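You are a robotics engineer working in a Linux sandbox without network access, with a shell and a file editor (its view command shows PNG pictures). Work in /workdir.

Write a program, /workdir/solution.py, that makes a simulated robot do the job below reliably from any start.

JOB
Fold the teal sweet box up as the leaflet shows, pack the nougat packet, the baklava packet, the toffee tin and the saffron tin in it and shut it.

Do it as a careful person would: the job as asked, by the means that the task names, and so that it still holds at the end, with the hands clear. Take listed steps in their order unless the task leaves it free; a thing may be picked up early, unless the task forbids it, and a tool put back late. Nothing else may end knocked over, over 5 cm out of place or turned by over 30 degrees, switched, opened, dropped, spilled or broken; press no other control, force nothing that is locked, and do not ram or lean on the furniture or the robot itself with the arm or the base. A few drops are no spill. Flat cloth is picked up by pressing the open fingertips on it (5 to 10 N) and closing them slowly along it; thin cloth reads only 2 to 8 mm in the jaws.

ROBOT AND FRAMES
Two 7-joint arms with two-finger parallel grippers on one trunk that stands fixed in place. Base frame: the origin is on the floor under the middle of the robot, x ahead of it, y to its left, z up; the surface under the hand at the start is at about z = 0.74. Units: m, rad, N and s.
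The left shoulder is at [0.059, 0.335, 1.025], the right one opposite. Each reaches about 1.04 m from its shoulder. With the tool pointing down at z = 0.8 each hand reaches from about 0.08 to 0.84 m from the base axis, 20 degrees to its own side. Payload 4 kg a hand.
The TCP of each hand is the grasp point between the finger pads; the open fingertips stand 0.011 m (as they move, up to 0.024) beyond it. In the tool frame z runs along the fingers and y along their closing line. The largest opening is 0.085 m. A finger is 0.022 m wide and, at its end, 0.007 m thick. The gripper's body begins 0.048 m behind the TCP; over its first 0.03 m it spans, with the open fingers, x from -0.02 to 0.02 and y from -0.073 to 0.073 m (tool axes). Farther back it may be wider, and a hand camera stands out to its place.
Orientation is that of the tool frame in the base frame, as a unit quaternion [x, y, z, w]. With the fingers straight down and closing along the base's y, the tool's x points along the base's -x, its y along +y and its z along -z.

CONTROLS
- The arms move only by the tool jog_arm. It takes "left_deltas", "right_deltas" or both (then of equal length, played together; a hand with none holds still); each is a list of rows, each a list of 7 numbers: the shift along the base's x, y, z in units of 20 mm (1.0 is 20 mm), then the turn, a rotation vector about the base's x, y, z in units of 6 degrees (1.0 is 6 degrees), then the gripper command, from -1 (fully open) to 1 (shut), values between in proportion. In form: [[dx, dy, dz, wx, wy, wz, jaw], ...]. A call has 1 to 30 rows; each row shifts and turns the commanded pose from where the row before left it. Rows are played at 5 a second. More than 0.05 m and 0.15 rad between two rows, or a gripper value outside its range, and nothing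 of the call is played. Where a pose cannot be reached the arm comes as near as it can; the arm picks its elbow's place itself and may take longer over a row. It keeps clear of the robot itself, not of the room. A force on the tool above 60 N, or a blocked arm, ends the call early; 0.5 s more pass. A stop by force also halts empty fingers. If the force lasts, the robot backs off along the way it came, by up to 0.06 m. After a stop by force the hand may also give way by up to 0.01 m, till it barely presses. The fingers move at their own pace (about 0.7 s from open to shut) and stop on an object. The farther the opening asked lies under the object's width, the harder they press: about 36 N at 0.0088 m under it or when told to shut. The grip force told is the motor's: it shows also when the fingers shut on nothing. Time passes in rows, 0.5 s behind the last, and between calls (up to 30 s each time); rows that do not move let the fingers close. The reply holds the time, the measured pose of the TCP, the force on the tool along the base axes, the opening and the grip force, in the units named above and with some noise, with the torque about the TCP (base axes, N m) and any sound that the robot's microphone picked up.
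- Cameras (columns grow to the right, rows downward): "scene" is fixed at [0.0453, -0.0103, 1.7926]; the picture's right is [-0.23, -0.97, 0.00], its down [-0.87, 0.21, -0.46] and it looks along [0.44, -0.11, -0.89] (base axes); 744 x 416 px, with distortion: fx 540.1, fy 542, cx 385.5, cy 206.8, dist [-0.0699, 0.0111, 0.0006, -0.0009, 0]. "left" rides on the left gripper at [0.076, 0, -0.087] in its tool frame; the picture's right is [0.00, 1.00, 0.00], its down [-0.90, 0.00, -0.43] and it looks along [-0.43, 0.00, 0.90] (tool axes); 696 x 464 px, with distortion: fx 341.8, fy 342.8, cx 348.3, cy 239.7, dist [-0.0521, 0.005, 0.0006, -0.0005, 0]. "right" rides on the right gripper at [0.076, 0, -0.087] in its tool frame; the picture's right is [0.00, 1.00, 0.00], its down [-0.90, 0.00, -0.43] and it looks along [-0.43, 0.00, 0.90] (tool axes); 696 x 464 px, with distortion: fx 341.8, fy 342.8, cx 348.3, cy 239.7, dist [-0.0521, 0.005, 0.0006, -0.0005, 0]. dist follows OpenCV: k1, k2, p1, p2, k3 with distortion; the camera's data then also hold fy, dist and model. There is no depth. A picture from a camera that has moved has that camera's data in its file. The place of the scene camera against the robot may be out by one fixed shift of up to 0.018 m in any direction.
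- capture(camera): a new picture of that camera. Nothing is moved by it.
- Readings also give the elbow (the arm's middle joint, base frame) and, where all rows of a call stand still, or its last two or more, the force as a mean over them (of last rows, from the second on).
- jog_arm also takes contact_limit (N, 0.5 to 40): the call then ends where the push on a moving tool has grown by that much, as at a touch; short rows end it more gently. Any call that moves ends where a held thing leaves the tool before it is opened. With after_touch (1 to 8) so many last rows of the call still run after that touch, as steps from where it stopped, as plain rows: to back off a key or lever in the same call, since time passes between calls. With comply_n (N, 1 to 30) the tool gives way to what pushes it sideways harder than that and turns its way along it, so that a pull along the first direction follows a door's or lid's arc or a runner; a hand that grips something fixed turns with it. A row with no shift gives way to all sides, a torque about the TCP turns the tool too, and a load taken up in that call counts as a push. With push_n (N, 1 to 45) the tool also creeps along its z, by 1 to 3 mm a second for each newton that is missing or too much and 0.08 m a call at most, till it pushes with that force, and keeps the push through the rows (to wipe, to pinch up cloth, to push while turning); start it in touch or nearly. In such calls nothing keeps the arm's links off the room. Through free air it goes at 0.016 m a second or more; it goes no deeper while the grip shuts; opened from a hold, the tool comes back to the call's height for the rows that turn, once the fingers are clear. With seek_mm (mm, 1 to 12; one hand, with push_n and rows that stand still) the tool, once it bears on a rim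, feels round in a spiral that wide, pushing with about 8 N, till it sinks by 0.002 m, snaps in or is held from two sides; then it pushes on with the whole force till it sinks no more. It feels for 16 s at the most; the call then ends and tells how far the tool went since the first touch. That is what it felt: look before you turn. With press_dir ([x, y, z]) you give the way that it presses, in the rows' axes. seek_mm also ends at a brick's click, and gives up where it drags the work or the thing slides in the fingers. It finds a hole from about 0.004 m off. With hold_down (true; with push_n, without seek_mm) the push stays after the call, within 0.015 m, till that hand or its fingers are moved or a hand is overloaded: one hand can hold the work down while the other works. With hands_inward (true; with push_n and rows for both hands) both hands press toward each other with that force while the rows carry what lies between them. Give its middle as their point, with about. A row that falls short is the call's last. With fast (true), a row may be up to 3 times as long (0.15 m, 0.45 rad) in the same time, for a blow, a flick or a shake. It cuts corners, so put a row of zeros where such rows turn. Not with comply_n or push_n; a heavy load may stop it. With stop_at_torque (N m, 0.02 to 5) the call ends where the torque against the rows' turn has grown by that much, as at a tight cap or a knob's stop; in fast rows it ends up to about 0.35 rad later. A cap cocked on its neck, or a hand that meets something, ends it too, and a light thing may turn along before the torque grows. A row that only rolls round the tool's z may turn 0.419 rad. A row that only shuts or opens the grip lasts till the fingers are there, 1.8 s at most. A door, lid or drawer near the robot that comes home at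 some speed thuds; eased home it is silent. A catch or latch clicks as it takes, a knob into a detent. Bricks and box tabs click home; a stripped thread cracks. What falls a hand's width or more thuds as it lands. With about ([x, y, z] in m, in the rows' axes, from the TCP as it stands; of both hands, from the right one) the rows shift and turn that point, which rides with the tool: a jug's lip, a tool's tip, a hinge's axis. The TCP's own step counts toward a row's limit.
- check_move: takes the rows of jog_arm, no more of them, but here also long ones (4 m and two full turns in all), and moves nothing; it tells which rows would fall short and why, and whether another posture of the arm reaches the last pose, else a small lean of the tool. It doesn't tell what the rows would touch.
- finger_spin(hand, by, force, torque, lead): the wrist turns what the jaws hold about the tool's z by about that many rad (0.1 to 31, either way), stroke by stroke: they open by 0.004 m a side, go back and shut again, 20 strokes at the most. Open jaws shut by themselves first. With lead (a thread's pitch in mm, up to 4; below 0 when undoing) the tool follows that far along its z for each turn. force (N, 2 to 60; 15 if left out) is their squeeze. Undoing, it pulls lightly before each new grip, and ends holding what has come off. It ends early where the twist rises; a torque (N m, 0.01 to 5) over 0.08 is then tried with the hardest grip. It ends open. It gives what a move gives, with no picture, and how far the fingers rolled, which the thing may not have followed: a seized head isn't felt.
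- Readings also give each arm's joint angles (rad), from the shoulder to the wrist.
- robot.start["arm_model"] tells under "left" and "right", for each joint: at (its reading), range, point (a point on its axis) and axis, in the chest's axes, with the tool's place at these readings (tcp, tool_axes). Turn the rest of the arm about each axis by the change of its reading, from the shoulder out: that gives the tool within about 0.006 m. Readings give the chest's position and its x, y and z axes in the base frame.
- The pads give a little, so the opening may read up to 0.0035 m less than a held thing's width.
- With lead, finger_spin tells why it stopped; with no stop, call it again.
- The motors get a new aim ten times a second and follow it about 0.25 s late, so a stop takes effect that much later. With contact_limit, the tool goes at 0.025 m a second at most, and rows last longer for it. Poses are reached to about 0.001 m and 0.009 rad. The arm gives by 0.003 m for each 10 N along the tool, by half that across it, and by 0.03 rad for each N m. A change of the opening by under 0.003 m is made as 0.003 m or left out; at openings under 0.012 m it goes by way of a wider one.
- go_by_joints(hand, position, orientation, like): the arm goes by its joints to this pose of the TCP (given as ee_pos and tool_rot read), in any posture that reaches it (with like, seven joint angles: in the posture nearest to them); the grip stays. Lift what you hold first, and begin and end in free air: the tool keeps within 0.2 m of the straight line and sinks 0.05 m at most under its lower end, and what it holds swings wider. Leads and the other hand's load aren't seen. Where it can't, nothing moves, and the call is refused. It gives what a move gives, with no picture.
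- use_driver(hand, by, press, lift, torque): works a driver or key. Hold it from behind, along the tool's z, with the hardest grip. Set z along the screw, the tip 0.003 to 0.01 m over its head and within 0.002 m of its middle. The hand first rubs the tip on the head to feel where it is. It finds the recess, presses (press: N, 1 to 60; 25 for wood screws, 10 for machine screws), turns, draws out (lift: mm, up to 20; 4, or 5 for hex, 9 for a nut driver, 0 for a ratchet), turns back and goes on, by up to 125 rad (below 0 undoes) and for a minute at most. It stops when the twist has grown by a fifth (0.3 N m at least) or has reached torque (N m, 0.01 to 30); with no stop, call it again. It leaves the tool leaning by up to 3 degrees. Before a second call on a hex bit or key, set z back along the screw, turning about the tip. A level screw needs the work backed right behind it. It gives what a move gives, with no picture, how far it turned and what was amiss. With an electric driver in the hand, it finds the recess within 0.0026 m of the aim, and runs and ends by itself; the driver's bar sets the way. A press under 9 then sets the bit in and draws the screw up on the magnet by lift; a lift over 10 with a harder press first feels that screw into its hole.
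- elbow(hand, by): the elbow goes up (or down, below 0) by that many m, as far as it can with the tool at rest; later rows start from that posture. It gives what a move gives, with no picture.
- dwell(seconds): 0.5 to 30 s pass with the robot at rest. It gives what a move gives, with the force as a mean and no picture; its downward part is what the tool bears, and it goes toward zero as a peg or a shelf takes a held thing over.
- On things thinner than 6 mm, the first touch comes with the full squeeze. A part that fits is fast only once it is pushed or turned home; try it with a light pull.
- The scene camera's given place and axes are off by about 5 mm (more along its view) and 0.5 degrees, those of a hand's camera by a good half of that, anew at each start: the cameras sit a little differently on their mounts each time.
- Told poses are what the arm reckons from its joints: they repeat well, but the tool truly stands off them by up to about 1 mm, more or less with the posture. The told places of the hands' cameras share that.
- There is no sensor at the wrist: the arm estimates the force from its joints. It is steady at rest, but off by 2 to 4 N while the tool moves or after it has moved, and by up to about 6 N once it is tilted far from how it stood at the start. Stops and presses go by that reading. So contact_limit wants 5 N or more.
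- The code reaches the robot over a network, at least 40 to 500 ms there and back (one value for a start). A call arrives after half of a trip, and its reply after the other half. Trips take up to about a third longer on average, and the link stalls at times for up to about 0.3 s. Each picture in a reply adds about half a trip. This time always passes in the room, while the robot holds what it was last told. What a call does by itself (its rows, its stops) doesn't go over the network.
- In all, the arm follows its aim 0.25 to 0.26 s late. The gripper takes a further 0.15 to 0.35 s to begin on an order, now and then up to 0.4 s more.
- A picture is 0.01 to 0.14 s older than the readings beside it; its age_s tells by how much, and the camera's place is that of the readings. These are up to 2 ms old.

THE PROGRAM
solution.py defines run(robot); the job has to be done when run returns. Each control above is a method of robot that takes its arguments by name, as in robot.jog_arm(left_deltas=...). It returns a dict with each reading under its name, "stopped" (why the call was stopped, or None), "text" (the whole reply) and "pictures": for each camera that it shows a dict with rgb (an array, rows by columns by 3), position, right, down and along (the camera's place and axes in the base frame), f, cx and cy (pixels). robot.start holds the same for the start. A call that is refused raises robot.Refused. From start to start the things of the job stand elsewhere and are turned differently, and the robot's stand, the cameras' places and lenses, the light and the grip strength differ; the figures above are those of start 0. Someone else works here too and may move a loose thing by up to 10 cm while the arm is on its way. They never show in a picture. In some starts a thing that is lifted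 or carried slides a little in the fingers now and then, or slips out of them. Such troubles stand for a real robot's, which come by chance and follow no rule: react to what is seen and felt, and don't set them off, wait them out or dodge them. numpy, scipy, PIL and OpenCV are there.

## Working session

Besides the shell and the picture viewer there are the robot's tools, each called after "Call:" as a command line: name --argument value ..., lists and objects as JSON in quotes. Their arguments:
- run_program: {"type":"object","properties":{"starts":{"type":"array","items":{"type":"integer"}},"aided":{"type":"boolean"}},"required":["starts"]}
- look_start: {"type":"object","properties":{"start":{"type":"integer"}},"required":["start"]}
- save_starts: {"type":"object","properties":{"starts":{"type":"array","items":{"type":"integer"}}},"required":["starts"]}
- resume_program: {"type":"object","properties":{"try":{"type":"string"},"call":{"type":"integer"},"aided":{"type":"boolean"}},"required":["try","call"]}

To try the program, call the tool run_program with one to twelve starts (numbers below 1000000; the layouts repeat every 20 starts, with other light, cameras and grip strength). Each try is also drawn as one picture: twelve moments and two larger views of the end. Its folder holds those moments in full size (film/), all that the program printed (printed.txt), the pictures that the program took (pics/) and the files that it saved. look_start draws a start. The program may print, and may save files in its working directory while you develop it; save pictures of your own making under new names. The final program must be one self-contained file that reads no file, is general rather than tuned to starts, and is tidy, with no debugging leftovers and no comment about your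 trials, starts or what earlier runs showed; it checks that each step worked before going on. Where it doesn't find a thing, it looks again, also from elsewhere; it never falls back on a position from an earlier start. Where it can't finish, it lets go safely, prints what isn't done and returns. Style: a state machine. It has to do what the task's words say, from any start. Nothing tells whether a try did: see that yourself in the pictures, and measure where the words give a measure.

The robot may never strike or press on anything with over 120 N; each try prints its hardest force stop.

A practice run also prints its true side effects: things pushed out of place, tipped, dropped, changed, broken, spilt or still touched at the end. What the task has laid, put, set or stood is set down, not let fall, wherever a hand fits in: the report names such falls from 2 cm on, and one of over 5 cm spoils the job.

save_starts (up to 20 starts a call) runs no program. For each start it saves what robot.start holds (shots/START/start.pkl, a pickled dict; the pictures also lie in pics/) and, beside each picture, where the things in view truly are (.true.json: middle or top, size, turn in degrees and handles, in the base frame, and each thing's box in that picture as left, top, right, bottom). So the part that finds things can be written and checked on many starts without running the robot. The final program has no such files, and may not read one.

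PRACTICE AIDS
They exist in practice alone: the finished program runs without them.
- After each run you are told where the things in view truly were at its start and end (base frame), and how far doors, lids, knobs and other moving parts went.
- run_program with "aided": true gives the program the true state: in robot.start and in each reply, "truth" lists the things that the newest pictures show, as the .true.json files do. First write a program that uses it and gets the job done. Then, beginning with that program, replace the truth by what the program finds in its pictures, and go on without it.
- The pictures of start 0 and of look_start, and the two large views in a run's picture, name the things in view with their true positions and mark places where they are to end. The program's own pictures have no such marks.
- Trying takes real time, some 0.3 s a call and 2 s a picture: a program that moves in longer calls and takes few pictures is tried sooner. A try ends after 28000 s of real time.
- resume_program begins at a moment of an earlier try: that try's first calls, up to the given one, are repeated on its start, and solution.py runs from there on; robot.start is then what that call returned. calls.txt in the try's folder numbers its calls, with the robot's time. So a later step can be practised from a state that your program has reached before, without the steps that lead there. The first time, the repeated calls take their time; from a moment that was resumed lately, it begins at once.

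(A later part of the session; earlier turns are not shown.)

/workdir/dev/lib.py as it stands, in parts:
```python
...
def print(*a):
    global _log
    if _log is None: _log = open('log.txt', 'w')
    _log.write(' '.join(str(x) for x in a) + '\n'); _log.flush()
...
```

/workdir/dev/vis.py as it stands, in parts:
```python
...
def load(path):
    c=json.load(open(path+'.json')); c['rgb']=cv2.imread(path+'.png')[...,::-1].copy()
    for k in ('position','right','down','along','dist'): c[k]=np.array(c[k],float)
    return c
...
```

```bash
cd /workdir; grep -v "^  LOOK" runs/034_start27/log.txt | cut -c1-230
```

```text
== survey call 0 t0
 1 t4 survey l 0,131,250 d0,1,0 F-1,1,-1 r 0,-261,250 d0,-1,0 F0,2,0 
KEYS ['stopped', 'text', 'taken', 'truth', 'pictures'] taken
 5 t9 travel l -100,170,171 d0,0,1 F1,1,-2 r 40,-72,118 d0,0,0 F2,-1,0 
   NOTE left hand out of reach, approached as far as the arm can: row 1
   NOTE right hand out of reach, approached as far as the arm can: row 1
== near_side call 10 t14
 11 t18 travel l -161,17,30 d0,-1,0 F2,2,0 g24.4/0 r 40,-12,27 d0,0,-1 F0,0,0 
 15 t20 land l -159,17,-2 d2,-1,5 F0,1,9 g24.4/0 r 38,-12,6 d8,4,22 F3,2,23 
 19 t25 stroke l -148,17,26 d-6,-1,-2 F-7,-1,-3 g24.4/0 r 38,-12,7 d11,4,26 F6,2,25 ns=36
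   STOP stopped in row 16 (left hand): the held thing left the tool; the commanded pose is now the measured one
 20 t30 fold_pane l -123,18,84 d0,0,0 F1,2,0 r 39,-12,8 d0,0,0 F1,0,2 ns=64
Setback in folding the near side up: stopped in row 16 (left hand): the held thing left the tool; the commanded pose is now the measured one
 21 t32 back_off l -122,18,175 d0,0,1 F0,2,-2 r 23,-50,87 d0,-1,-1 F1,0,-2 
== near_side call 24 t32
== far_side call 24 t32
 25 t37 travel l 161,18,33 d0,0,0 F1,0,0 g23.6/0 r -39,-12,27 d1,0,-2 F2,-1,-1 
 29 t39 land l 161,18,3 d0,0,3 F-1,0,4 g24.0/0 r -42,-12,7 d7,5,23 F2,-1,26 
 30 t43 stroke l 147,22,29 d7,3,5 F12,2,-1 g23.6/0 r -43,-12,7 d4,5,21 F-2,0,24 Fs=34
 31 t47 fold_pane l 124,18,89 d0,0,1 F1,1,-1 r -42,-12,7 d4,5,21 F-2,-1,26 Fs=61
== front_ears call 34 t47
 35 t51 travel l 134,130,54 d0,0,0 F-1,2,0 r -40,-12,17 d0,0,1 F3,0,0 
 36 t55 front_ear l 86,48,9 d-2,0,-2 F-3,3,-2 r -43,-13,7 d6,3,22 F2,-2,27 Fs=43 Ffe=168
 37 t59 front_ear l 61,120,86 d0,0,1 F0,1,0 Fs=47 Ffe=87
 41 t64 travel l -134,130,54 d0,0,0 F1,0,-1 r -40,-12,16 d0,0,0 F2,0,-1 
 42 t68 front_ear l -88,47,10 d0,0,0 F2,3,0 r -42,-13,7 d7,4,23 F1,-1,28 ns=53 nfe=171
 43 t72 front_ear l -60,120,84 d0,0,-1 F0,2,0 nfe=88
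== inner_wall call 46 t72
 47 t75 travel l 0,200,129 d0,0,-1 F0,0,0 
  FIND 50 nou True e-1,1,0 f0.42 m0.10 true -95,347,9 y-37.0 t4
  FIND 50 tof True e1,-1,0 f0.52 m0.93 true 66,239,9 y-132.0 t0
  FIND 50 bak True e-1,2,-1 f0.32 m0.43 true -167,-427,10 y114.0 t0
  FIND 50 saf True e2,-2,0 f0.37 m0.07 true -82,-433,9 y-74.0 t0
 51 t80 travel l -10,205,32 d0,0,1 F0,1,-2 r -10,8,28 d0,0,0 F2,0,0 
 55 t82 land l -10,205,0 d0,0,3 F2,1,2 r -11,8,7 d9,4,24 F2,1,26 
 56 t85 stroke l -11,180,40 d0,8,1 F2,10,4 r -11,7,7 d9,3,23 F2,0,25 wt=37 iw=15
 57 t88 inner_wal l -10,206,8 d0,0,1 F-1,3,-1 r -11,7,7 d9,4,24 F3,1,25 wt=17 iw=0
 58 t90 inner_wal l -10,126,26 d0,2,2 F-2,6,4 fw=2 wt=108 iw=23
 59 t91 inner_wal l -11,178,79 d-1,0,-1 F0,2,0 wt=53 iw=11
== front_wall call 62 t91
 63 t94 travel l -11,173,67 d0,0,0 F-1,2,1 g44.4/0 r -11,8,16 d0,0,0 F2,-1,-2 
 64 t95 front_wal l -11,148,19 d0,-1,1 F-1,3,-1 g44.4/0 r -14,7,7 d7,4,24 F1,-3,26 
 65 t98 front_wal l -12,151,20 d-1,2,0 F-1,4,0 g2.8/23 iw=8
 66 t102 front_wal l -12,134,97 d0,0,1 F0,1,0 g26.0/0 fw=32 wt=47
== roll_over call 69 t102
 70 t106 travel l 35,180,76 d0,0,1 F1,3,1 r -112,-40,84 d0,0,1 F1,0,0 g43.6/0 
   NOTE left hand out of reach, approached as far as the arm can: row 1
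   NOTE right hand out of reach, approached as far as the arm can: row 1
 76 t110 roll_over l 34,165,30 d-1,-1,-2 F0,3,0 
 77 t112 pinch r -113,-20,18 d0,0,0 F1,-1,0 g43.6/0 
 78 t114 pinch r -97,-19,23 d2,2,12 F-3,-3,17 g2.8/23 ns=90
 79 t116 roll_over l 34,88,63 d-1,0,1 F0,4,0 fw=73 wt=63 iw=10 Fs=50 Ffe=103
 80 t118 roll_over l 35,53,60 d0,0,1 F0,4,3 fw=90 wt=67 iw=12 nfe=90 Fs=60 Ffe=135
 81 t120 release r -96,-35,84 d0,0,1 F2,0,0 g22.0/0 ns=88
 82 t123 pinch r 111,-54,17 d-1,1,-1 F1,-1,-1 g43.6/0 
 83 t125 pinch r 97,-54,21 d1,1,3 F3,-1,2 g3.2/23 wt=70 Fs=90 Ffe=90
 84 t126 roll_over l 35,49,41 d0,0,1 F1,2,3 wt=90 iw=18 nfe=92
 85 t129 release r 95,-70,83 d-1,0,0 F1,-1,-2 g22.0/0 
== lock call 88 t129
 89 t132 lock l 35,49,40 d0,0,0 F0,0,2 r -54,48,39 d0,1,1 F1,-1,-1 wt=92 nfe=90
 90 t135 lock l 53,71,35 d-1,0,-2 F1,2,0 g54.8/0 fw=88
 91 t136 lock l 55,73,20 d0,0,0 F2,2,2 g42.0/2 r -54,53,18 d0,-1,3 F2,-3,4 wt=97 iw=45 ns=90
 92 t138 lock l 56,81,15 d1,1,5 F-1,4,8 g28.0/8 r -42,7,7 d2,6,14 F0,1,17 fw=91 iw=59 nfe=92 Ffe=92
 93 t141 lock l 56,88,15 d1,2,4 F-5,6,4 g12.4/27 wt=72 iw=108 nfe=90 Ffe=90
 94 t143 lock l 55,83,15 d0,-3,2 F6,-4,2 g16.8/28 Fs=88
   NOTE heard: click, click
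 95 t145 lock l 55,87,14 d0,-1,2 F3,1,2 g9.6/28 wt=80 iw=100
 96 t147 lock r -55,88,60 d-1,0,1 F2,-2,0 
 97 t150 lock l 54,88,12 d-1,0,0 F1,1,-1 g13.2/0 r -56,88,52 d6,6,23 F3,0,24 wt=90 iw=89
 98 t151 lock l 54,87,12 d-1,-1,0 F1,1,-1 g26.4/0 
 99 t153 lock l 55,87,84 d0,-1,-1 F0,2,1 g26.4/0 r -55,88,89 d-1,0,0 F2,-1,-1 fw=89
== back_ears call 99 t153
 100 t155 back_ears r -131,-140,110 d-1,0,0 F0,2,-1 
 101 t157 back_ears r -131,-140,110 d-1,0,0 F1,1,-1 
 102 t161 travel l 0,41,28 d0,-1,0 F0,2,0 r -121,-127,74 d-1,1,-1 F0,0,0 
 106 t163 back_ears l 0,43,6 d9,-2,21 F0,2,30 r -121,-128,24 d-1,0,0 F1,1,0 
 107 t165 back_ears r -80,-52,25 d3,-2,1 F7,-3,-2 nbe=172
 108 t168 back_ears r -62,-115,75 d0,1,0 F1,0,-2 nbe=90
 112 t173 travel l 0,42,27 d0,0,-1 F-1,1,0 r 121,-128,76 d0,0,1 F2,-1,-2 
 116 t175 back_ears l -1,42,6 d9,-3,21 F2,-1,27 r 120,-128,23 d-1,0,-1 F2,1,0 
 117 t178 back_ears r 79,-49,24 d-4,0,0 F-7,-5,2 Fbe=172
 118 t180 back_ears r 62,-116,73 d0,0,-2 F1,0,0 Fbe=89
== near_wing call 121 t180
   STOP stopped in row 14 (left hand): the arm was blocked (hand on the other arm); the commanded pose is now the meas
 122 t185 travel l -24,-234,94 d0,0,0 F-3,5,1 r -24,-281,105 d0,0,0 F2,1,-5 
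Setback in folding the near wing: stopped in row 14 (left hand): the arm was blocked (hand on the other arm); the commanded pose is now the measured one
 123 t187 back_off l -37,-205,173 d-8,-4,-5 F0,1,-1 r -10,-283,197 d5,1,2 F0,1,0 g24.0/0 
== near_wing call 126 t187
   STOP stopped in row 10 (left hand): the arm was blocked (hand on the other arm); the commanded pose is now the meas
 127 t191 travel l -35,-238,79 d0,0,0 F1,3,1 r -10,-275,106 d0,0,0 F0,2,-2 
Setback in folding the near wing: stopped in row 10 (left hand): the arm was blocked (hand on the other arm); the commanded pose is now the measured one
 128 t194 back_off l -38,-206,163 d-4,0,0 F0,3,-2 r -9,-280,200 d1,-3,4 F-1,0,0 g24.0/0 
== near_wing call 131 t194
   STOP stopped in row 9 (left hand): the arm was blocked (hand on the other arm); the commanded pose is now the measu
 132 t198 travel l -27,-229,85 d0,0,0 F-3,9,8 r -13,-281,105 d0,0,0 F3,0,-11 
Setback in folding the near wing: stopped in row 9 (left hand): the arm was blocked (hand on the other arm); the commanded pose is now the measured one
 133 t202 back_off l -36,-202,161 d-8,-3,-8 F-2,2,-1 r -7,-286,199 d3,-2,4 F0,0,0 g24.0/0 
== near_wing call 136 t202
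   STOP stopped in row 9 (left hand): the arm was blocked (hand on the other arm); the commanded pose is now the measu
 137 t206 travel l -33,-238,70 d0,0,0 F-1,2,0 r -12,-282,109 d0,0,0 F0,2,0 
Setback in folding the near wing: stopped in row 9 (left hand): the arm was blocked (hand on the other arm); the commanded pose is now the measured one
 138 t208 back_off l -36,-205,154 d-5,1,-1 F0,2,-1 r -9,-287,201 d1,-2,3 F0,1,-2 g24.0/0 
== near_wing call 141 t208
 142 t214 travel l 46,-227,29 d-4,1,1 F-1,3,0 r -147,-260,33 d2,-2,3 F0,1,0 g24.0/0 
 146 t216 land l 48,-228,6 d6,-6,23 F1,1,20 r -149,-258,0 d0,0,3 F0,1,7 g24.0/1 
 147 t220 stroke l 48,-228,6 d10,-6,25 F5,-1,20 r -137,-258,21 d-5,0,-3 F-5,2,-4 g24.0/0 nw=34
 148 t224 fold_pane l 49,-228,6 d9,-5,24 F4,0,19 r -113,-258,80 d0,0,1 F1,1,-2 nw=86
== far_wing call 151 t224
 152 t230 travel l -50,-228,28 d0,0,0 F1,3,0 r 149,-258,32 d0,0,1 F1,0,-1 g24.4/0 
 156 t232 land l -51,-229,6 d7,-7,23 F2,0,23 r 150,-258,1 d1,0,4 F0,1,5 g24.4/1 
 157 t236 stroke l -52,-229,6 d3,-7,22 F-5,3,24 r 136,-260,22 d6,-2,3 F11,0,0 g24.0/0 Fw=34
   STOP stopped in row 13 (right hand): the held thing left the tool; the commanded pose is now the measured one
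 158 t240 fold_pane l -52,-229,7 d0,0,0 F0,1,1 r 87,-258,26 d0,0,0 F2,0,2 Fw=122
Setback in folding the far wing: stopped in row 13 (right hand): the held thing left the tool; the commanded pose is now the measured one
   STOP stopped in row 8 (right hand): the held thing left the tool; the commanded pose is now the measured one
 159 t242 back_off l -61,-202,60 d0,0,0 F0,1,-2 r 76,-259,84 d0,0,0 F1,1,-1 Fw=67
While backing off: stopped in row 8 (right hand): the held thing left the tool; the commanded pose is now the measured one
 160 t244 back_off l -75,-164,140 d-1,1,0 F0,1,-1 r 64,-259,173 d0,0,0 F0,0,-1 
== far_wing call 163 t244
== flap call 163 t244
 164 t248 travel r 59,-340,130 d-1,0,0 F1,1,-1 
  FIND 167 nou True e-360,-106,-48 f0.32 m0.06 true -117,342,9 y-37.0 t4
  FIND 167 tof True e0,2,0 f0.37 m0.37 true 52,245,9 y-132.0 t0
  FIND 167 bak True e-1,-2,-1 f0.37 m0.53 true -128,-436,10 y114.0 t0
  FIND 167 saf True e-1,-2,0 f0.46 m0.75 true -42,-435,9 y-74.0 t0
 168 t253 travel l 0,-205,27 d0,0,-1 F-1,2,2 r 0,-369,30 d0,0,0 F0,0,0 g24.0/0 
 172 t255 land l -2,-205,6 d6,-5,23 F0,1,25 r 1,-369,0 d1,0,4 F-1,1,6 g24.0/0 
 173 t259 stroke l -2,-205,6 d6,-2,22 F0,4,23 r -1,-357,21 d0,-6,-1 F3,-4,-4 g24.4/1 fl=33
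 174 t263 fold_pane l -2,-204,6 d6,-3,22 F0,3,22 r -1,-344,75 d-1,0,0 F0,2,-1 fl=43
== lift_lid call 177 t263
 178 t267 travel l 0,42,70 d0,0,2 F1,1,0 r -92,-256,76 d-1,0,1 F2,-1,0 g29.6/0 
   NOTE left hand out of reach, approached as far as the arm can: row 1
 180 t270 travel l 0,42,27 d0,0,-1 F0,1,-1 
 184 t275 lift_lid l -1,42,6 d8,-3,21 F2,0,28 r -91,-258,17 d1,-1,-1 F3,-2,0 g2.8/23 nw=90
 185 t277 lift_lid r -92,-172,147 d-1,-1,-1 F-3,3,-6 g3.2/23 
 186 t282 lift_lid r -91,-227,115 d0,-1,-1 F0,0,-1 g24.0/0 nw=86
== back_wall call 189 t282
 190 t286 travel l 0,42,16 d0,0,0 F1,2,-1 r 1,-367,78 d1,0,-1 F1,-2,-1 
 191 t290 back_wall l -2,43,6 d7,-2,21 F-1,1,27 r -1,-83,192 d-1,0,0 F2,0,0 l=10
 192 t294 back_wall r -1,-323,138 d-1,1,0 F1,-1,-2 l=0
== pack call 195 t294
 196 t298 travel l 0,230,150 d0,0,0 F2,1,-1 bw=31
  FIND 199 nou True e-397,14,-23 f0.16 m0.15 e27,-466,47 f0.10 m0.14 e-511,66,-16 f0.25 m0.13 true -118,340,9 y-37.0 t4
  FIND 200 nou True e3,-287,-60 f0.19 m0.05 e-4,-381,-53 f0.23 m0.04 true -118,340,9 y-37.0 t4
 201 t302 travel l -88,-40,100 d0,0,0 F0,1,0 g70.0/0 
 202 t303 pick_up l -87,-39,101 d0,0,0 F-1,1,-1 g70.0/0 
  FIND 203 nou False true -118,340,9 y-37.0 t4
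Setback in packing the sweets: the nougat packet isn't where it was seen
 204 t306 back_off l -87,-39,191 d1,0,0 F1,2,-1 g70.0/0 r -3,-353,191 d0,0,0 F2,0,-1 
== pack call 207 t306
 208 t310 travel l 0,230,150 d0,0,0 F0,1,0 
  FIND 211 nou False e-503,180,-30 f0.19 m0.65 e-520,93,-13 f0.14 m0.39 e0,-380,-46 f0.12 m0.10 true -118,339,9 y-37.0 t4
 212 t316 travel l -40,330,250 d0,0,0 F0,1,-2 r -41,-440,250 d-1,0,0 F1,2,-1 
  FIND 215 nou True e0,0,0 f0.41 m0.09 true -119,340,9 y-37.0 t4
  FIND 216 nou False e11,-282,-89 f0.10 m0.06 e-4,-380,-53 f0.22 m0.04 true -119,340,9 y-37.0 t4
 217 t320 travel l -118,340,101 d0,0,1 F1,1,0 g70.4/0 
 218 t322 pick_up l -118,339,100 d0,0,0 F0,1,1 g70.4/0 
  FIND 219 nou True e1,0,0 f0.61 m0.21 true -119,340,9 y-37.0 t4
 220 t323 pick_up l -118,339,45 d-1,0,0 F1,2,0 g70.4/0 
  FIND 221 nou True e2,-1,0 f0.53 m0.25 true -119,340,9 y-37.0 t4
 222 t326 pick_up l -117,339,1 d0,0,0 F1,1,-1 g41.6/9 
 223 t328 pick_up l -117,339,30 d0,-1,0 F0,0,-2 g41.6/10 
 224 t332 travel l 34,-37,68 d-1,0,0 F0,3,0 g41.6/10 
 227 t335 set_down l 35,-37,18 d0,0,-1 F1,1,0 g41.6/10 
 228 t336 set_down l 36,-36,4 d1,1,1 F-1,1,4 g41.2/9 
 229 t338 set_down l 36,-36,3 d1,1,0 F0,1,-1 g49.6/0 
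 230 t340 set_down l 35,-37,109 d0,0,-1 F2,1,1 g49.6/0 
  FIND 232 nou True e0,0,0 f0.60 m0.07 true 35,-38,13 y85.0 t0
== pack call 232 t340
 233 t344 travel l 1,230,149 d1,0,-1 F0,2,-1 
  FIND 236 tof True e1,-1,0 f0.48 m0.51 true 51,245,9 y-132.0 t0
  FIND 237 tof False true 51,245,9 y-132.0 t0
 238 t348 travel l 51,245,98 d-1,1,0 F-1,1,0 g80.4/0 
 239 t349 pick_up l 52,243,99 d0,0,1 F-1,1,-1 g80.4/0 
  FIND 240 tof True e1,-2,0 f0.55 m0.08 true 51,245,9 y-132.0 t0
 241 t350 pick_up l 52,242,44 d0,-1,0 F2,3,0 g80.4/0 
  FIND 242 tof True e0,-2,0 f0.57 m0.30 true 51,245,9 y-132.0 t0
 243 t354 pick_up l 52,242,-1 d1,-1,1 F0,0,0 g51.6/18 
 244 t355 pick_up l 52,242,31 d1,-1,1 F1,2,-1 g51.6/18 
 245 t358 travel l 38,40,67 d1,-1,1 F2,2,-1 g51.6/18 
 248 t360 set_down l 37,41,17 d0,0,0 F0,3,-1 g51.6/18 
 249 t361 set_down l 37,42,2 d0,1,1 F0,3,0 g51.6/18 
 250 t363 set_down l 37,42,2 d0,1,0 F0,2,0 g59.6/0 
 251 t364 set_down l 36,42,111 d-1,1,1 F1,1,-2 g59.6/0 
  FIND 253 tof True e0,-1,0 f0.42 m0.28 true 37,45,12 y-132.0 t0
== pack call 253 t364
 254 t367 travel l -1,230,150 d-1,0,0 F1,1,-1 
  FIND 257 bak True e-1,0,-1 f0.24 m0.72 true -127,-438,10 y114.0 t0
  FIND 258 bak False true -127,-438,10 y114.0 t0
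 259 t372 travel r -129,-438,100 d-1,0,0 F0,1,-1 g74.0/0 
 260 t373 pick_up r -128,-439,100 d0,0,0 F0,1,-1 g74.0/0 
  FIND 261 bak True e-1,-1,-1 f0.47 m0.60 true -127,-438,10 y114.0 t0
 262 t374 pick_up r -128,-439,45 d0,0,0 F0,0,0 g74.0/0 
  FIND 263 bak True e-5,9,-1 f0.39 m0.76 true -127,-438,10 y114.0 t0
 264 t378 pick_up r -132,-429,0 d0,0,0 F0,1,0 g46.0/10 
 265 t379 pick_up r -133,-430,30 d0,0,0 F0,1,-2 g45.6/10 
 266 t383 travel r -35,-36,68 d0,0,0 F1,1,-1 g45.6/10 
 269 t385 set_down r -36,-36,18 d-1,0,0 F0,0,-1 g45.6/10 
 270 t387 set_down r -35,-35,3 d0,1,0 F1,1,1 g45.6/10 
 271 t388 set_down r -35,-36,3 d0,0,0 F1,1,0 g54.0/0 
 272 t390 set_down r -36,-35,111 d-1,1,1 F0,0,0 g54.0/0 
  FIND 274 bak True e-1,-1,-1 f0.65 m0.71 true -36,-46,13 y86.0 t0
== pack call 274 t390
 275 t394 travel r 0,-370,200 d0,0,0 F0,3,-2 
  FIND 278 saf True e-1,0,0 f0.41 m0.68 true -40,-437,9 y-74.0 t0
  FIND 279 saf False true -40,-437,9 y-74.0 t0
 280 t397 travel r -41,-438,98 d0,0,0 F0,1,-1 g80.0/0 
 281 t398 pick_up r -40,-437,98 d1,1,0 F-1,0,-1 g80.0/0 
  FIND 282 saf True e1,-1,0 f0.40 m0.70 true -40,-437,9 y-74.0 t0
 283 t400 pick_up r -39,-438,43 d0,1,0 F0,0,0 g80.0/0 
  FIND 284 saf True e1,-1,0 f0.42 m0.69 true -40,-437,9 y-74.0 t0
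 285 t404 pick_up r -38,-438,-2 d1,1,0 F0,0,1 g52.0/18 
 286 t404 pick_up r -39,-438,30 d0,1,0 F0,0,-1 g52.0/18 
 287 t410 travel r -37,39,66 d0,0,-1 F1,0,-2 g52.0/18 
 290 t412 set_down r -37,40,17 d0,1,1 F0,1,0 g52.0/18 
 291 t413 set_down r -37,40,2 d0,1,0 F0,1,0 g52.0/18 
 292 t415 set_down r -37,40,2 d0,1,0 F0,1,0 g59.6/0 
 293 t416 set_down r -37,39,110 d0,0,0 F0,0,-1 g59.6/0 
  FIND 295 saf True e-1,-1,0 f0.48 m0.36 true -37,40,12 y-75.0 t0
== shut call 295 t416
 296 t421 travel l 0,140,84 d0,0,0 F0,3,-2 r 0,-327,159 d0,0,0 F1,-1,-1 
 300 t424 shut l 0,105,13 d0,0,-1 F1,3,-2 r 0,-287,99 d0,0,1 F2,0,-2 
   STOP stopped in row 16 (right hand): the force on the tool passed its limit at 67 N (the readings are from after th
 301 t428 shut r 8,18,150 d0,0,0 F0,-5,4 wt=76 iw=103 l=44 Fw=59
Setback in shutting the lid: stopped in row 16 (right hand): the force on the tool passed its limit at 67 N (the readings are from after the stop); the commanded pose is now the measured one
 302 t430 back_off l 1,154,93 d0,-1,0 F-1,0,-1 r 7,-5,192 d1,0,-3 F2,-1,-1 bw=88 l=34 Fw=55
== shut call 305 t430
 306 t434 travel l 0,139,83 d0,-1,-1 F0,2,0 r 0,-206,234 d0,0,-3 F2,0,-3 bw=40 l=18
Setback in shutting the lid: the box isn't seen well
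 310 t437 back_off l 0,182,163 d-1,0,0 F-1,2,-1 r 0,-206,234 d0,0,0 F1,0,-2 
== shut call 313 t437
 314 t441 travel l -1,139,84 d-1,-1,0 F0,3,0 r 1,-206,238 d1,0,0 F2,-1,-2 
 318 t443 shut l 0,105,14 d0,0,0 F0,2,-1 r 0,-166,177 d0,0,0 F2,-1,-2 
 319 t446 shut r -1,27,99 d-1,0,0 F1,0,-2 
 320 t449 shut l 1,96,96 d1,1,0 F0,1,-1 
 321 t451 shut r 0,-104,40 d0,0,0 F0,-1,-1 bw=30 l=15
 322 t454 shut l 0,87,56 d0,1,0 F1,1,-1 r 0,-100,41 d0,0,0 F1,-1,-1 
 323 t456 shut l 1,108,56 d1,0,1 F0,1,-1 r 0,-103,41 d0,0,0 F1,0,-1 
 324 t458 shut l 1,55,88 d1,0,0 F-1,3,0 
 325 t460 shut l 1,58,51 d1,0,0 F0,1,1 
 326 t462 shut l 0,170,191 d0,0,1 F0,3,-1 r -1,-221,191 d-1,-1,1 F0,0,-1 bw=28 l=13 fl=40
Setback in shutting the lid: the lid didn't stay shut
 331 t467 back_off l 0,174,200 d0,1,0 F1,2,-2 r -1,-223,201 d-1,0,1 F1,0,-2 
== shut call 334 t467
 335 t471 travel l 1,141,84 d1,1,0 F0,2,-1 r 0,-206,238 d0,0,0 F1,-1,-2 
 339 t473 shut l 0,105,14 d0,0,0 F0,1,-1 r -1,-165,178 d-1,0,0 F2,-1,-2 
 340 t476 shut r -2,28,98 d-2,0,0 F2,-2,0 
 341 t479 shut l 0,95,97 d0,0,0 F0,2,0 
 342 t481 shut r -1,-104,40 d-1,0,0 F2,-1,-1 
 343 t484 shut l 0,85,57 d0,0,0 F0,2,0 r -1,-101,41 d-1,0,0 F2,0,-1 
 344 t486 shut l 0,107,55 d0,-1,0 F1,1,-1 r -1,-104,40 d-1,0,0 F2,0,-2 
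 345 t488 shut l 0,55,88 d0,-1,0 F0,3,0 
 346 t490 shut l 0,57,51 d0,-1,0 F2,2,0 
 347 t492 shut l 0,170,190 d0,0,0 F0,1,-1 r -1,-220,190 d-1,0,0 F1,-1,0 
Setback in shutting the lid: the lid didn't stay shut
 352 t498 back_off l -2,173,200 d0,0,0 F0,1,-3 r -2,-222,200 d-2,1,0 F1,0,-2 
== shut call 355 t498
 356 t501 travel l 0,139,84 d0,-1,0 F1,2,0 r -1,-205,238 d-1,0,0 F2,-1,-1 
 360 t504 shut l 0,105,14 d0,0,0 F-1,3,1 r 0,-165,177 d0,1,0 F0,-1,-2 
 361 t506 shut r 0,28,98 d0,0,0 F0,-2,0 
 362 t509 shut l 0,96,96 d0,0,0 F0,3,-1 
 363 t512 shut r 0,-104,40 d0,0,-1 F1,0,-2 
 364 t515 shut l 0,86,56 d0,0,0 F-1,2,0 r 0,-100,40 d0,0,0 F1,0,-1 
 365 t516 shut l 1,108,55 d1,0,0 F-1,1,-1 r 0,-104,40 d0,0,0 F1,2,-1 
 366 t518 shut l 0,56,88 d0,1,0 F-1,3,-2 
 367 t520 shut l 1,58,51 d1,1,0 F0,1,0 
 368 t523 shut l 1,171,189 d1,1,-1 F-1,2,0 r 0,-220,190 d0,0,0 F1,0,-2 
Setback in shutting the lid: the lid didn't stay shut
 373 t529 back_off l 0,175,199 d0,1,0 F0,0,-2 r 1,-223,200 d1,0,0 F2,0,-1 
Not done: shutting the lid
```

View /workdir/runs/034_start27/film.png

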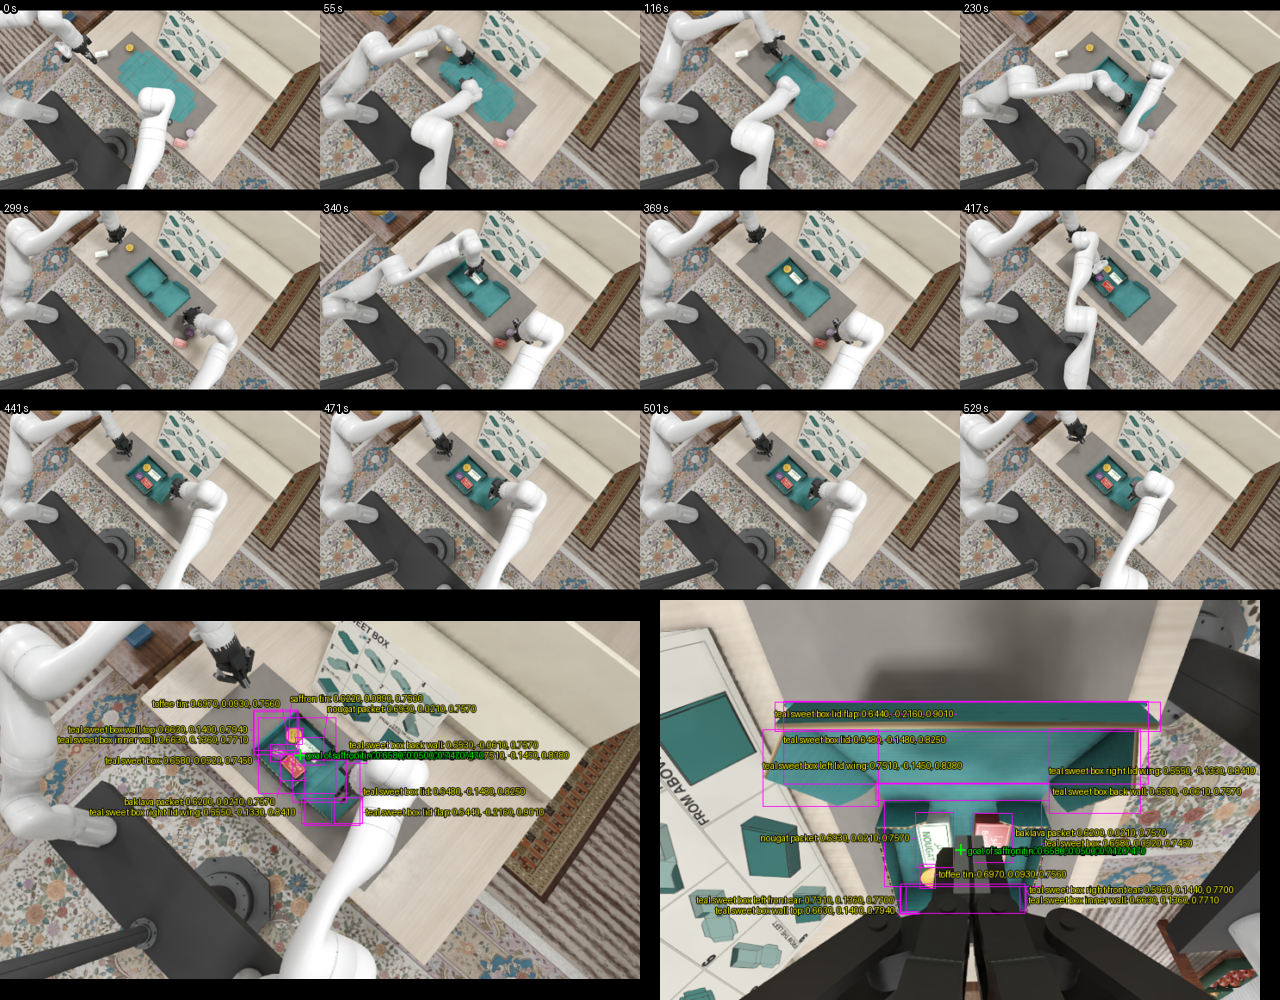

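```bash
cd /workdir; sed -n '/== shut call 295/,/== shut call 334/p' runs/034_start27/log.txt | grep LOOK | cut -c1-200; grep LOOK runs/034_start27/log.txt | awk '{print $2,$4,$5,$6,$11}' | tr '\n' ';' | cut -c1-1800; echo; ls shots shots/0 shots/0/pics; cat dev/tv4.py; python3 - <<'E'
import json,numpy as np
for k in range(20):
    T={}
    for c in ('scene','left','right'):
        j=json.load(open(f'/workdir/shots/{k}/pics/000_{c}.true.json'))
        for t in (j if isinstance(j,list) else j.get('things',j.get('truth'))): T[t['name']]=t
    b=np.array(T['teal sweet box']['centre'][:2])*1000
    print(k,b.round(),*[f"{n[:3]} {(np.array(T[n]['centre'][:2])*1000-b).round()}" if n in T else n[:3]+' -' for n in ('nougat packet','toffee tin','baklava packet','saffron tin')], [n for n in T if 'teal' not in n and 'packet' not in n and 'tin' not in n])
E
```

```text
  LOOK 299 ok=True q(256, 465, 2) cpu0.33 at 651,42,744,-5 err 0.4,-0.9,0.7,-0.3 
  LOOK 305 ok=True q(110, 269, 2) cpu0.43 at 660,53,744,-3 err 1.8,0.8,0.7,0.5 wt:90/76 iw:89/103 bw:77/88 l:58/34 fl:71/43 Fw:68/55
  LOOK 309 ok=False q(149, 459, 2) cpu0.31 at 660,53,744,-3 err 1.8,0.8,0.7,0.5 wt:90/76 iw:89/103 bw:77/40 l:58/18 fl:71/43 Fw:68/55
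  LOOK 313 ok=True q(305, 659, 2) cpu0.38 at 659,52,744,-3 err 1.2,0.0,0.7,0.1 wt:90/76 iw:89/103 bw:99/40 l:79/18 fl:88/43 Fw:74/55
  LOOK 317 ok=True q(322, 656, 2) cpu0.33 at 659,52,744,-3 err 0.9,0.1,0.7,0.0 wt:90/76 iw:89/103 bw:101/40 l:78/18 fl:88/43 Fw:74/55
  LOOK 330 ok=True q(287, 535, 2) cpu0.29 at 659,52,744,-3 err 0.8,-0.1,0.7,-0.2 wt:90/76 iw:89/103 bw:91/28 l:85/13 fl:88/40 Fw:74/55
  LOOK 334 ok=True q(304, 552, 2) cpu0.40 at 659,51,744,-3 err 0.8,-0.6,0.7,-0.1 wt:90/76 iw:89/103 bw:91/28 l:85/13 fl:88/40 Fw:74/55
0 q(371, 401, 1) -3.7,-1.7,0.4,0.1;4 q(394, 436, 1) 0.3,-1.9,0.5,0.0;10 q(291, 317, 1) -0.4,-1.9,1.9,0.0;14 q(199, 209, 1) -0.3,-2.0,1.9,0.0;18 q(174, 178, 1) -0.2,-1.9,0.7,0.0;24 q(238, 251, 1) -0.1,-2.0,0.7,0.0;28 q(185, 206, 1) 0.7,-1.7,0.7,-0.1;34 q(198, 210, 1) 0.2,-1.8,0.7,0.0;40 q(290, 327, 1) 0.8,-2.0,0.7,0.0;46 q(215, 230, 1) 0.1,-2.1,0.7,0.1;50 q(247, 267, 1) 0.5,-2.0,0.7,0.0;54 q(187, 202, 1) 0.3,-2.0,0.7,0.1;62 q(208, 257, 1) 0.7,-1.8,0.7,0.1;69 q(197, 216, 1) 0.5,-1.5,0.7,-0.4;75 q(321, 356, 1) 0.7,-1.5,0.7,-0.1;88 q(184, 394, 2) -0.4,-1.4,0.7,0.0;105 q(186, 288, 1) 0.4,-0.6,0.7,0.0;111 q(134, 258, 2) 0.7,-0.2,0.7,-0.1;115 q(178, 307, 2) 0.2,-0.1,0.7,-0.1;121 q(148, 282, 2) 0.5,-0.2,0.7,-0.2;126 q(212, 287, 1) 1.3,-2.3,0.7,-0.1;131 q(198, 272, 1) 0.7,-2.4,0.7,-0.1;136 q(203, 272, 1) 0.9,-2.2,0.7,-0.1;141 q(205, 268, 1) 0.8,-2.3,0.7,-0.1;145 q(123, 169, 1) -0.2,-2.2,0.7,0.1;151 q(116, 154, 1) -0.2,-1.9,0.7,0.1;155 q(111, 161, 1) -1.2,-1.6,0.7,0.4;163 q(232, 313, 2) -0.6,-2.2,0.7,0.6;167 q(229, 332, 1) -0.4,-2.0,0.7,0.2;171 q(81, 160, 2) 0.2,-1.8,0.7,-0.1;177 q(120, 202, 2) -0.5,-1.6,0.7,0.0;183 q(203, 367, 2) 0.1,-0.5,0.7,-0.3;189 q(152, 304, 2) 0.6,0.3,0.7,-0.9;195 q(209, 464, 2) 0.5,-0.9,0.7,-0.4;199 q(257, 454, 2) -0.5,-1.0,0.7,-0.2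;207 q(294, 452, 1) 0.7,-1.2,0.7,-0.4;211 q(238, 418, 2) -0.3,-0.9,0.7,-0.3;215 q(293, 473, 2) 0.3,-1.2,0.7,-0.2;226 q(115, 251, 2) 0.1,-1.9,0.7,-0.2;236 q(229, 399, 2) 0.2,-1.1,0.7,-0.1;247 q(168, 353, 2) 0.3,-0.8,0.7,0.0;257 q(221, 392, 2) 0.2,-1.3,0.7,-0.1;268 q(115, 166, 1) -0.5,-0.7,0.7,-0.2;278 q(176, 321, 2) -0.4,-1.0,0.7,-0.2;289 q(107, 187, 2) -0.4,-3.3,0.7,0.1;299 q(256, 465, 2) 0.4,-0.9,0.7,-0.3;305 q(110, 269, 2) 1.8,0.8,0.7,0.5;309 q(149, 459, 2) 1.8,0.8,0.7,0.5;313 q(305, 659, 2) 1.2,0.0,0.7,0.1;317 q(322, 656, 2)

shots:
0
1
10
11
12
13
14
15
16
17
18
19
2
3
4
5
6
7
8
9

shots/0:
pics
start.pkl

shots/0/pics:
000_left.json
000_left.png
000_left.true.json
000_right.json
000_right.png
000_right.true.json
000_scene.json
000_scene.png
000_scene.true.json
from tv1 import *
exec(open('f/d_sweets.py').read())
np.set_printoptions(precision=0)
for k in range(20):
    box,views,q,ts=first(k); T=truth(k)
    for v in views:
        b=box.grey_balance(v)
        if b is not None: v.balance=b
    out=[]
    for s in sweets():
        t0=time.process_time()
        ok=s.find(views,box.state[:2]+(0,-80),600,box.state[2]-2)
        t=T[s.name]; tp=np.array([*(np.array(t['centre'][:2])*1000),t['yaw']])
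        def err(p):
            e=p-tp; e[:2]-=(box.state[:2]-tframe(T)[:2]); e[2]=0 if s.round else (e[2]+90)%180-90; return e
        out.append(('' if ok else 'MISS ')+' '.join(f"{err(p)} {f:.2f} m{m:.2f} p{q:.2f}" for (p,f),(m,q) in zip(s.debug,s.dbg)))
    print(k,' | '.join(out),round(time.process_time()-t0,2))
0 [493. -27.] nou [ 95. 303.] tof [-81. 392.] bak [-132. -462.] saf [ 119. -410.] []
1 [609. -49.] nou [ 51. 350.] tof [-167.  224.] bak [ -53. -414.] saf [ 126. -358.] []
2 [506.  46.] nou [112. 346.] tof [-131.  282.] bak [-126. -397.] saf [ 136. -420.] []
3 [461.  33.] nou [ 67. 368.] tof [-33. 235.] bak [-103. -436.] saf [  99. -440.] []
4 [447.  43.] nou [-65. 348.] tof [ 56. 350.] bak [  44. -478.] saf [ -46. -405.] []
5 [649. 129.] nou [-45. 416.] tof [ 82. 302.] bak [ -39. -506.] saf [   9. -411.] ['grey work mat']
6 [462. 139.] nou [-13. 384.] tof [-156.  209.] bak [ 132. -367.] saf [-166. -397.] ['grey work mat']
7 [656.  44.] nou [-92. 347.] tof [ 68. 236.] bak [-170. -427.] saf [ -85. -434.] ['grey work mat']
8 [565. -34.] nou [-107.  406.] tof [111. 298.] bak [ 116. -458.] saf [  12. -462.] ['grey work mat']
9 [493. 194.] nou [-60. 284.] tof [115. 287.] bak [-103. -441.] saf [  92. -530.] ['grey work mat']
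10 [586.  65.] nou [138. 228.] tof [-52. 344.] bak [-136. -413.] saf [ 133. -372.] ['grey work mat']
11 [561.  18.] nou [-171.  221.] tof [ 70. 341.] bak [-164. -362.] saf [  18. -472.] ['grey work mat']
12 [604. -18.] nou [ 72. 258.] tof [ 82. 345.] bak [-162. -441.] saf [ 123. -385.] []
13 [633. 126.] nou [-113.  271.] tof [ 48. 304.] bak [-136. -380.] saf [ -23. -426.] []
14 [601.  48.] nou [-129.  344.] tof [-108.  232.] bak [  39. -442.] saf [ 123. -423.] []
15 [534.  99.] nou [-121.  265.] tof [ 29. 437.] bak [ -42. -464.] saf [ 125. -420.] []
16 [589.   2.] nou [-97. 307.] tof [  3. 263.] bak [-132. -433.] saf [  15. -464.] []
17 [498.  -3.] nou [ 70. 363.] tof [-62. 310.] bak [ 104. -429.] saf [-104. -460.] []
18 [506. 130.] nou [-28. 345.] tof [-91. 238.] bak [-158. -437.] saf [ 114. -512.] []
19 [559. -14.] nou [-150.  206.] tof [-120.  338.] bak [  99. -479.] saf [ -77. -519.] []
```

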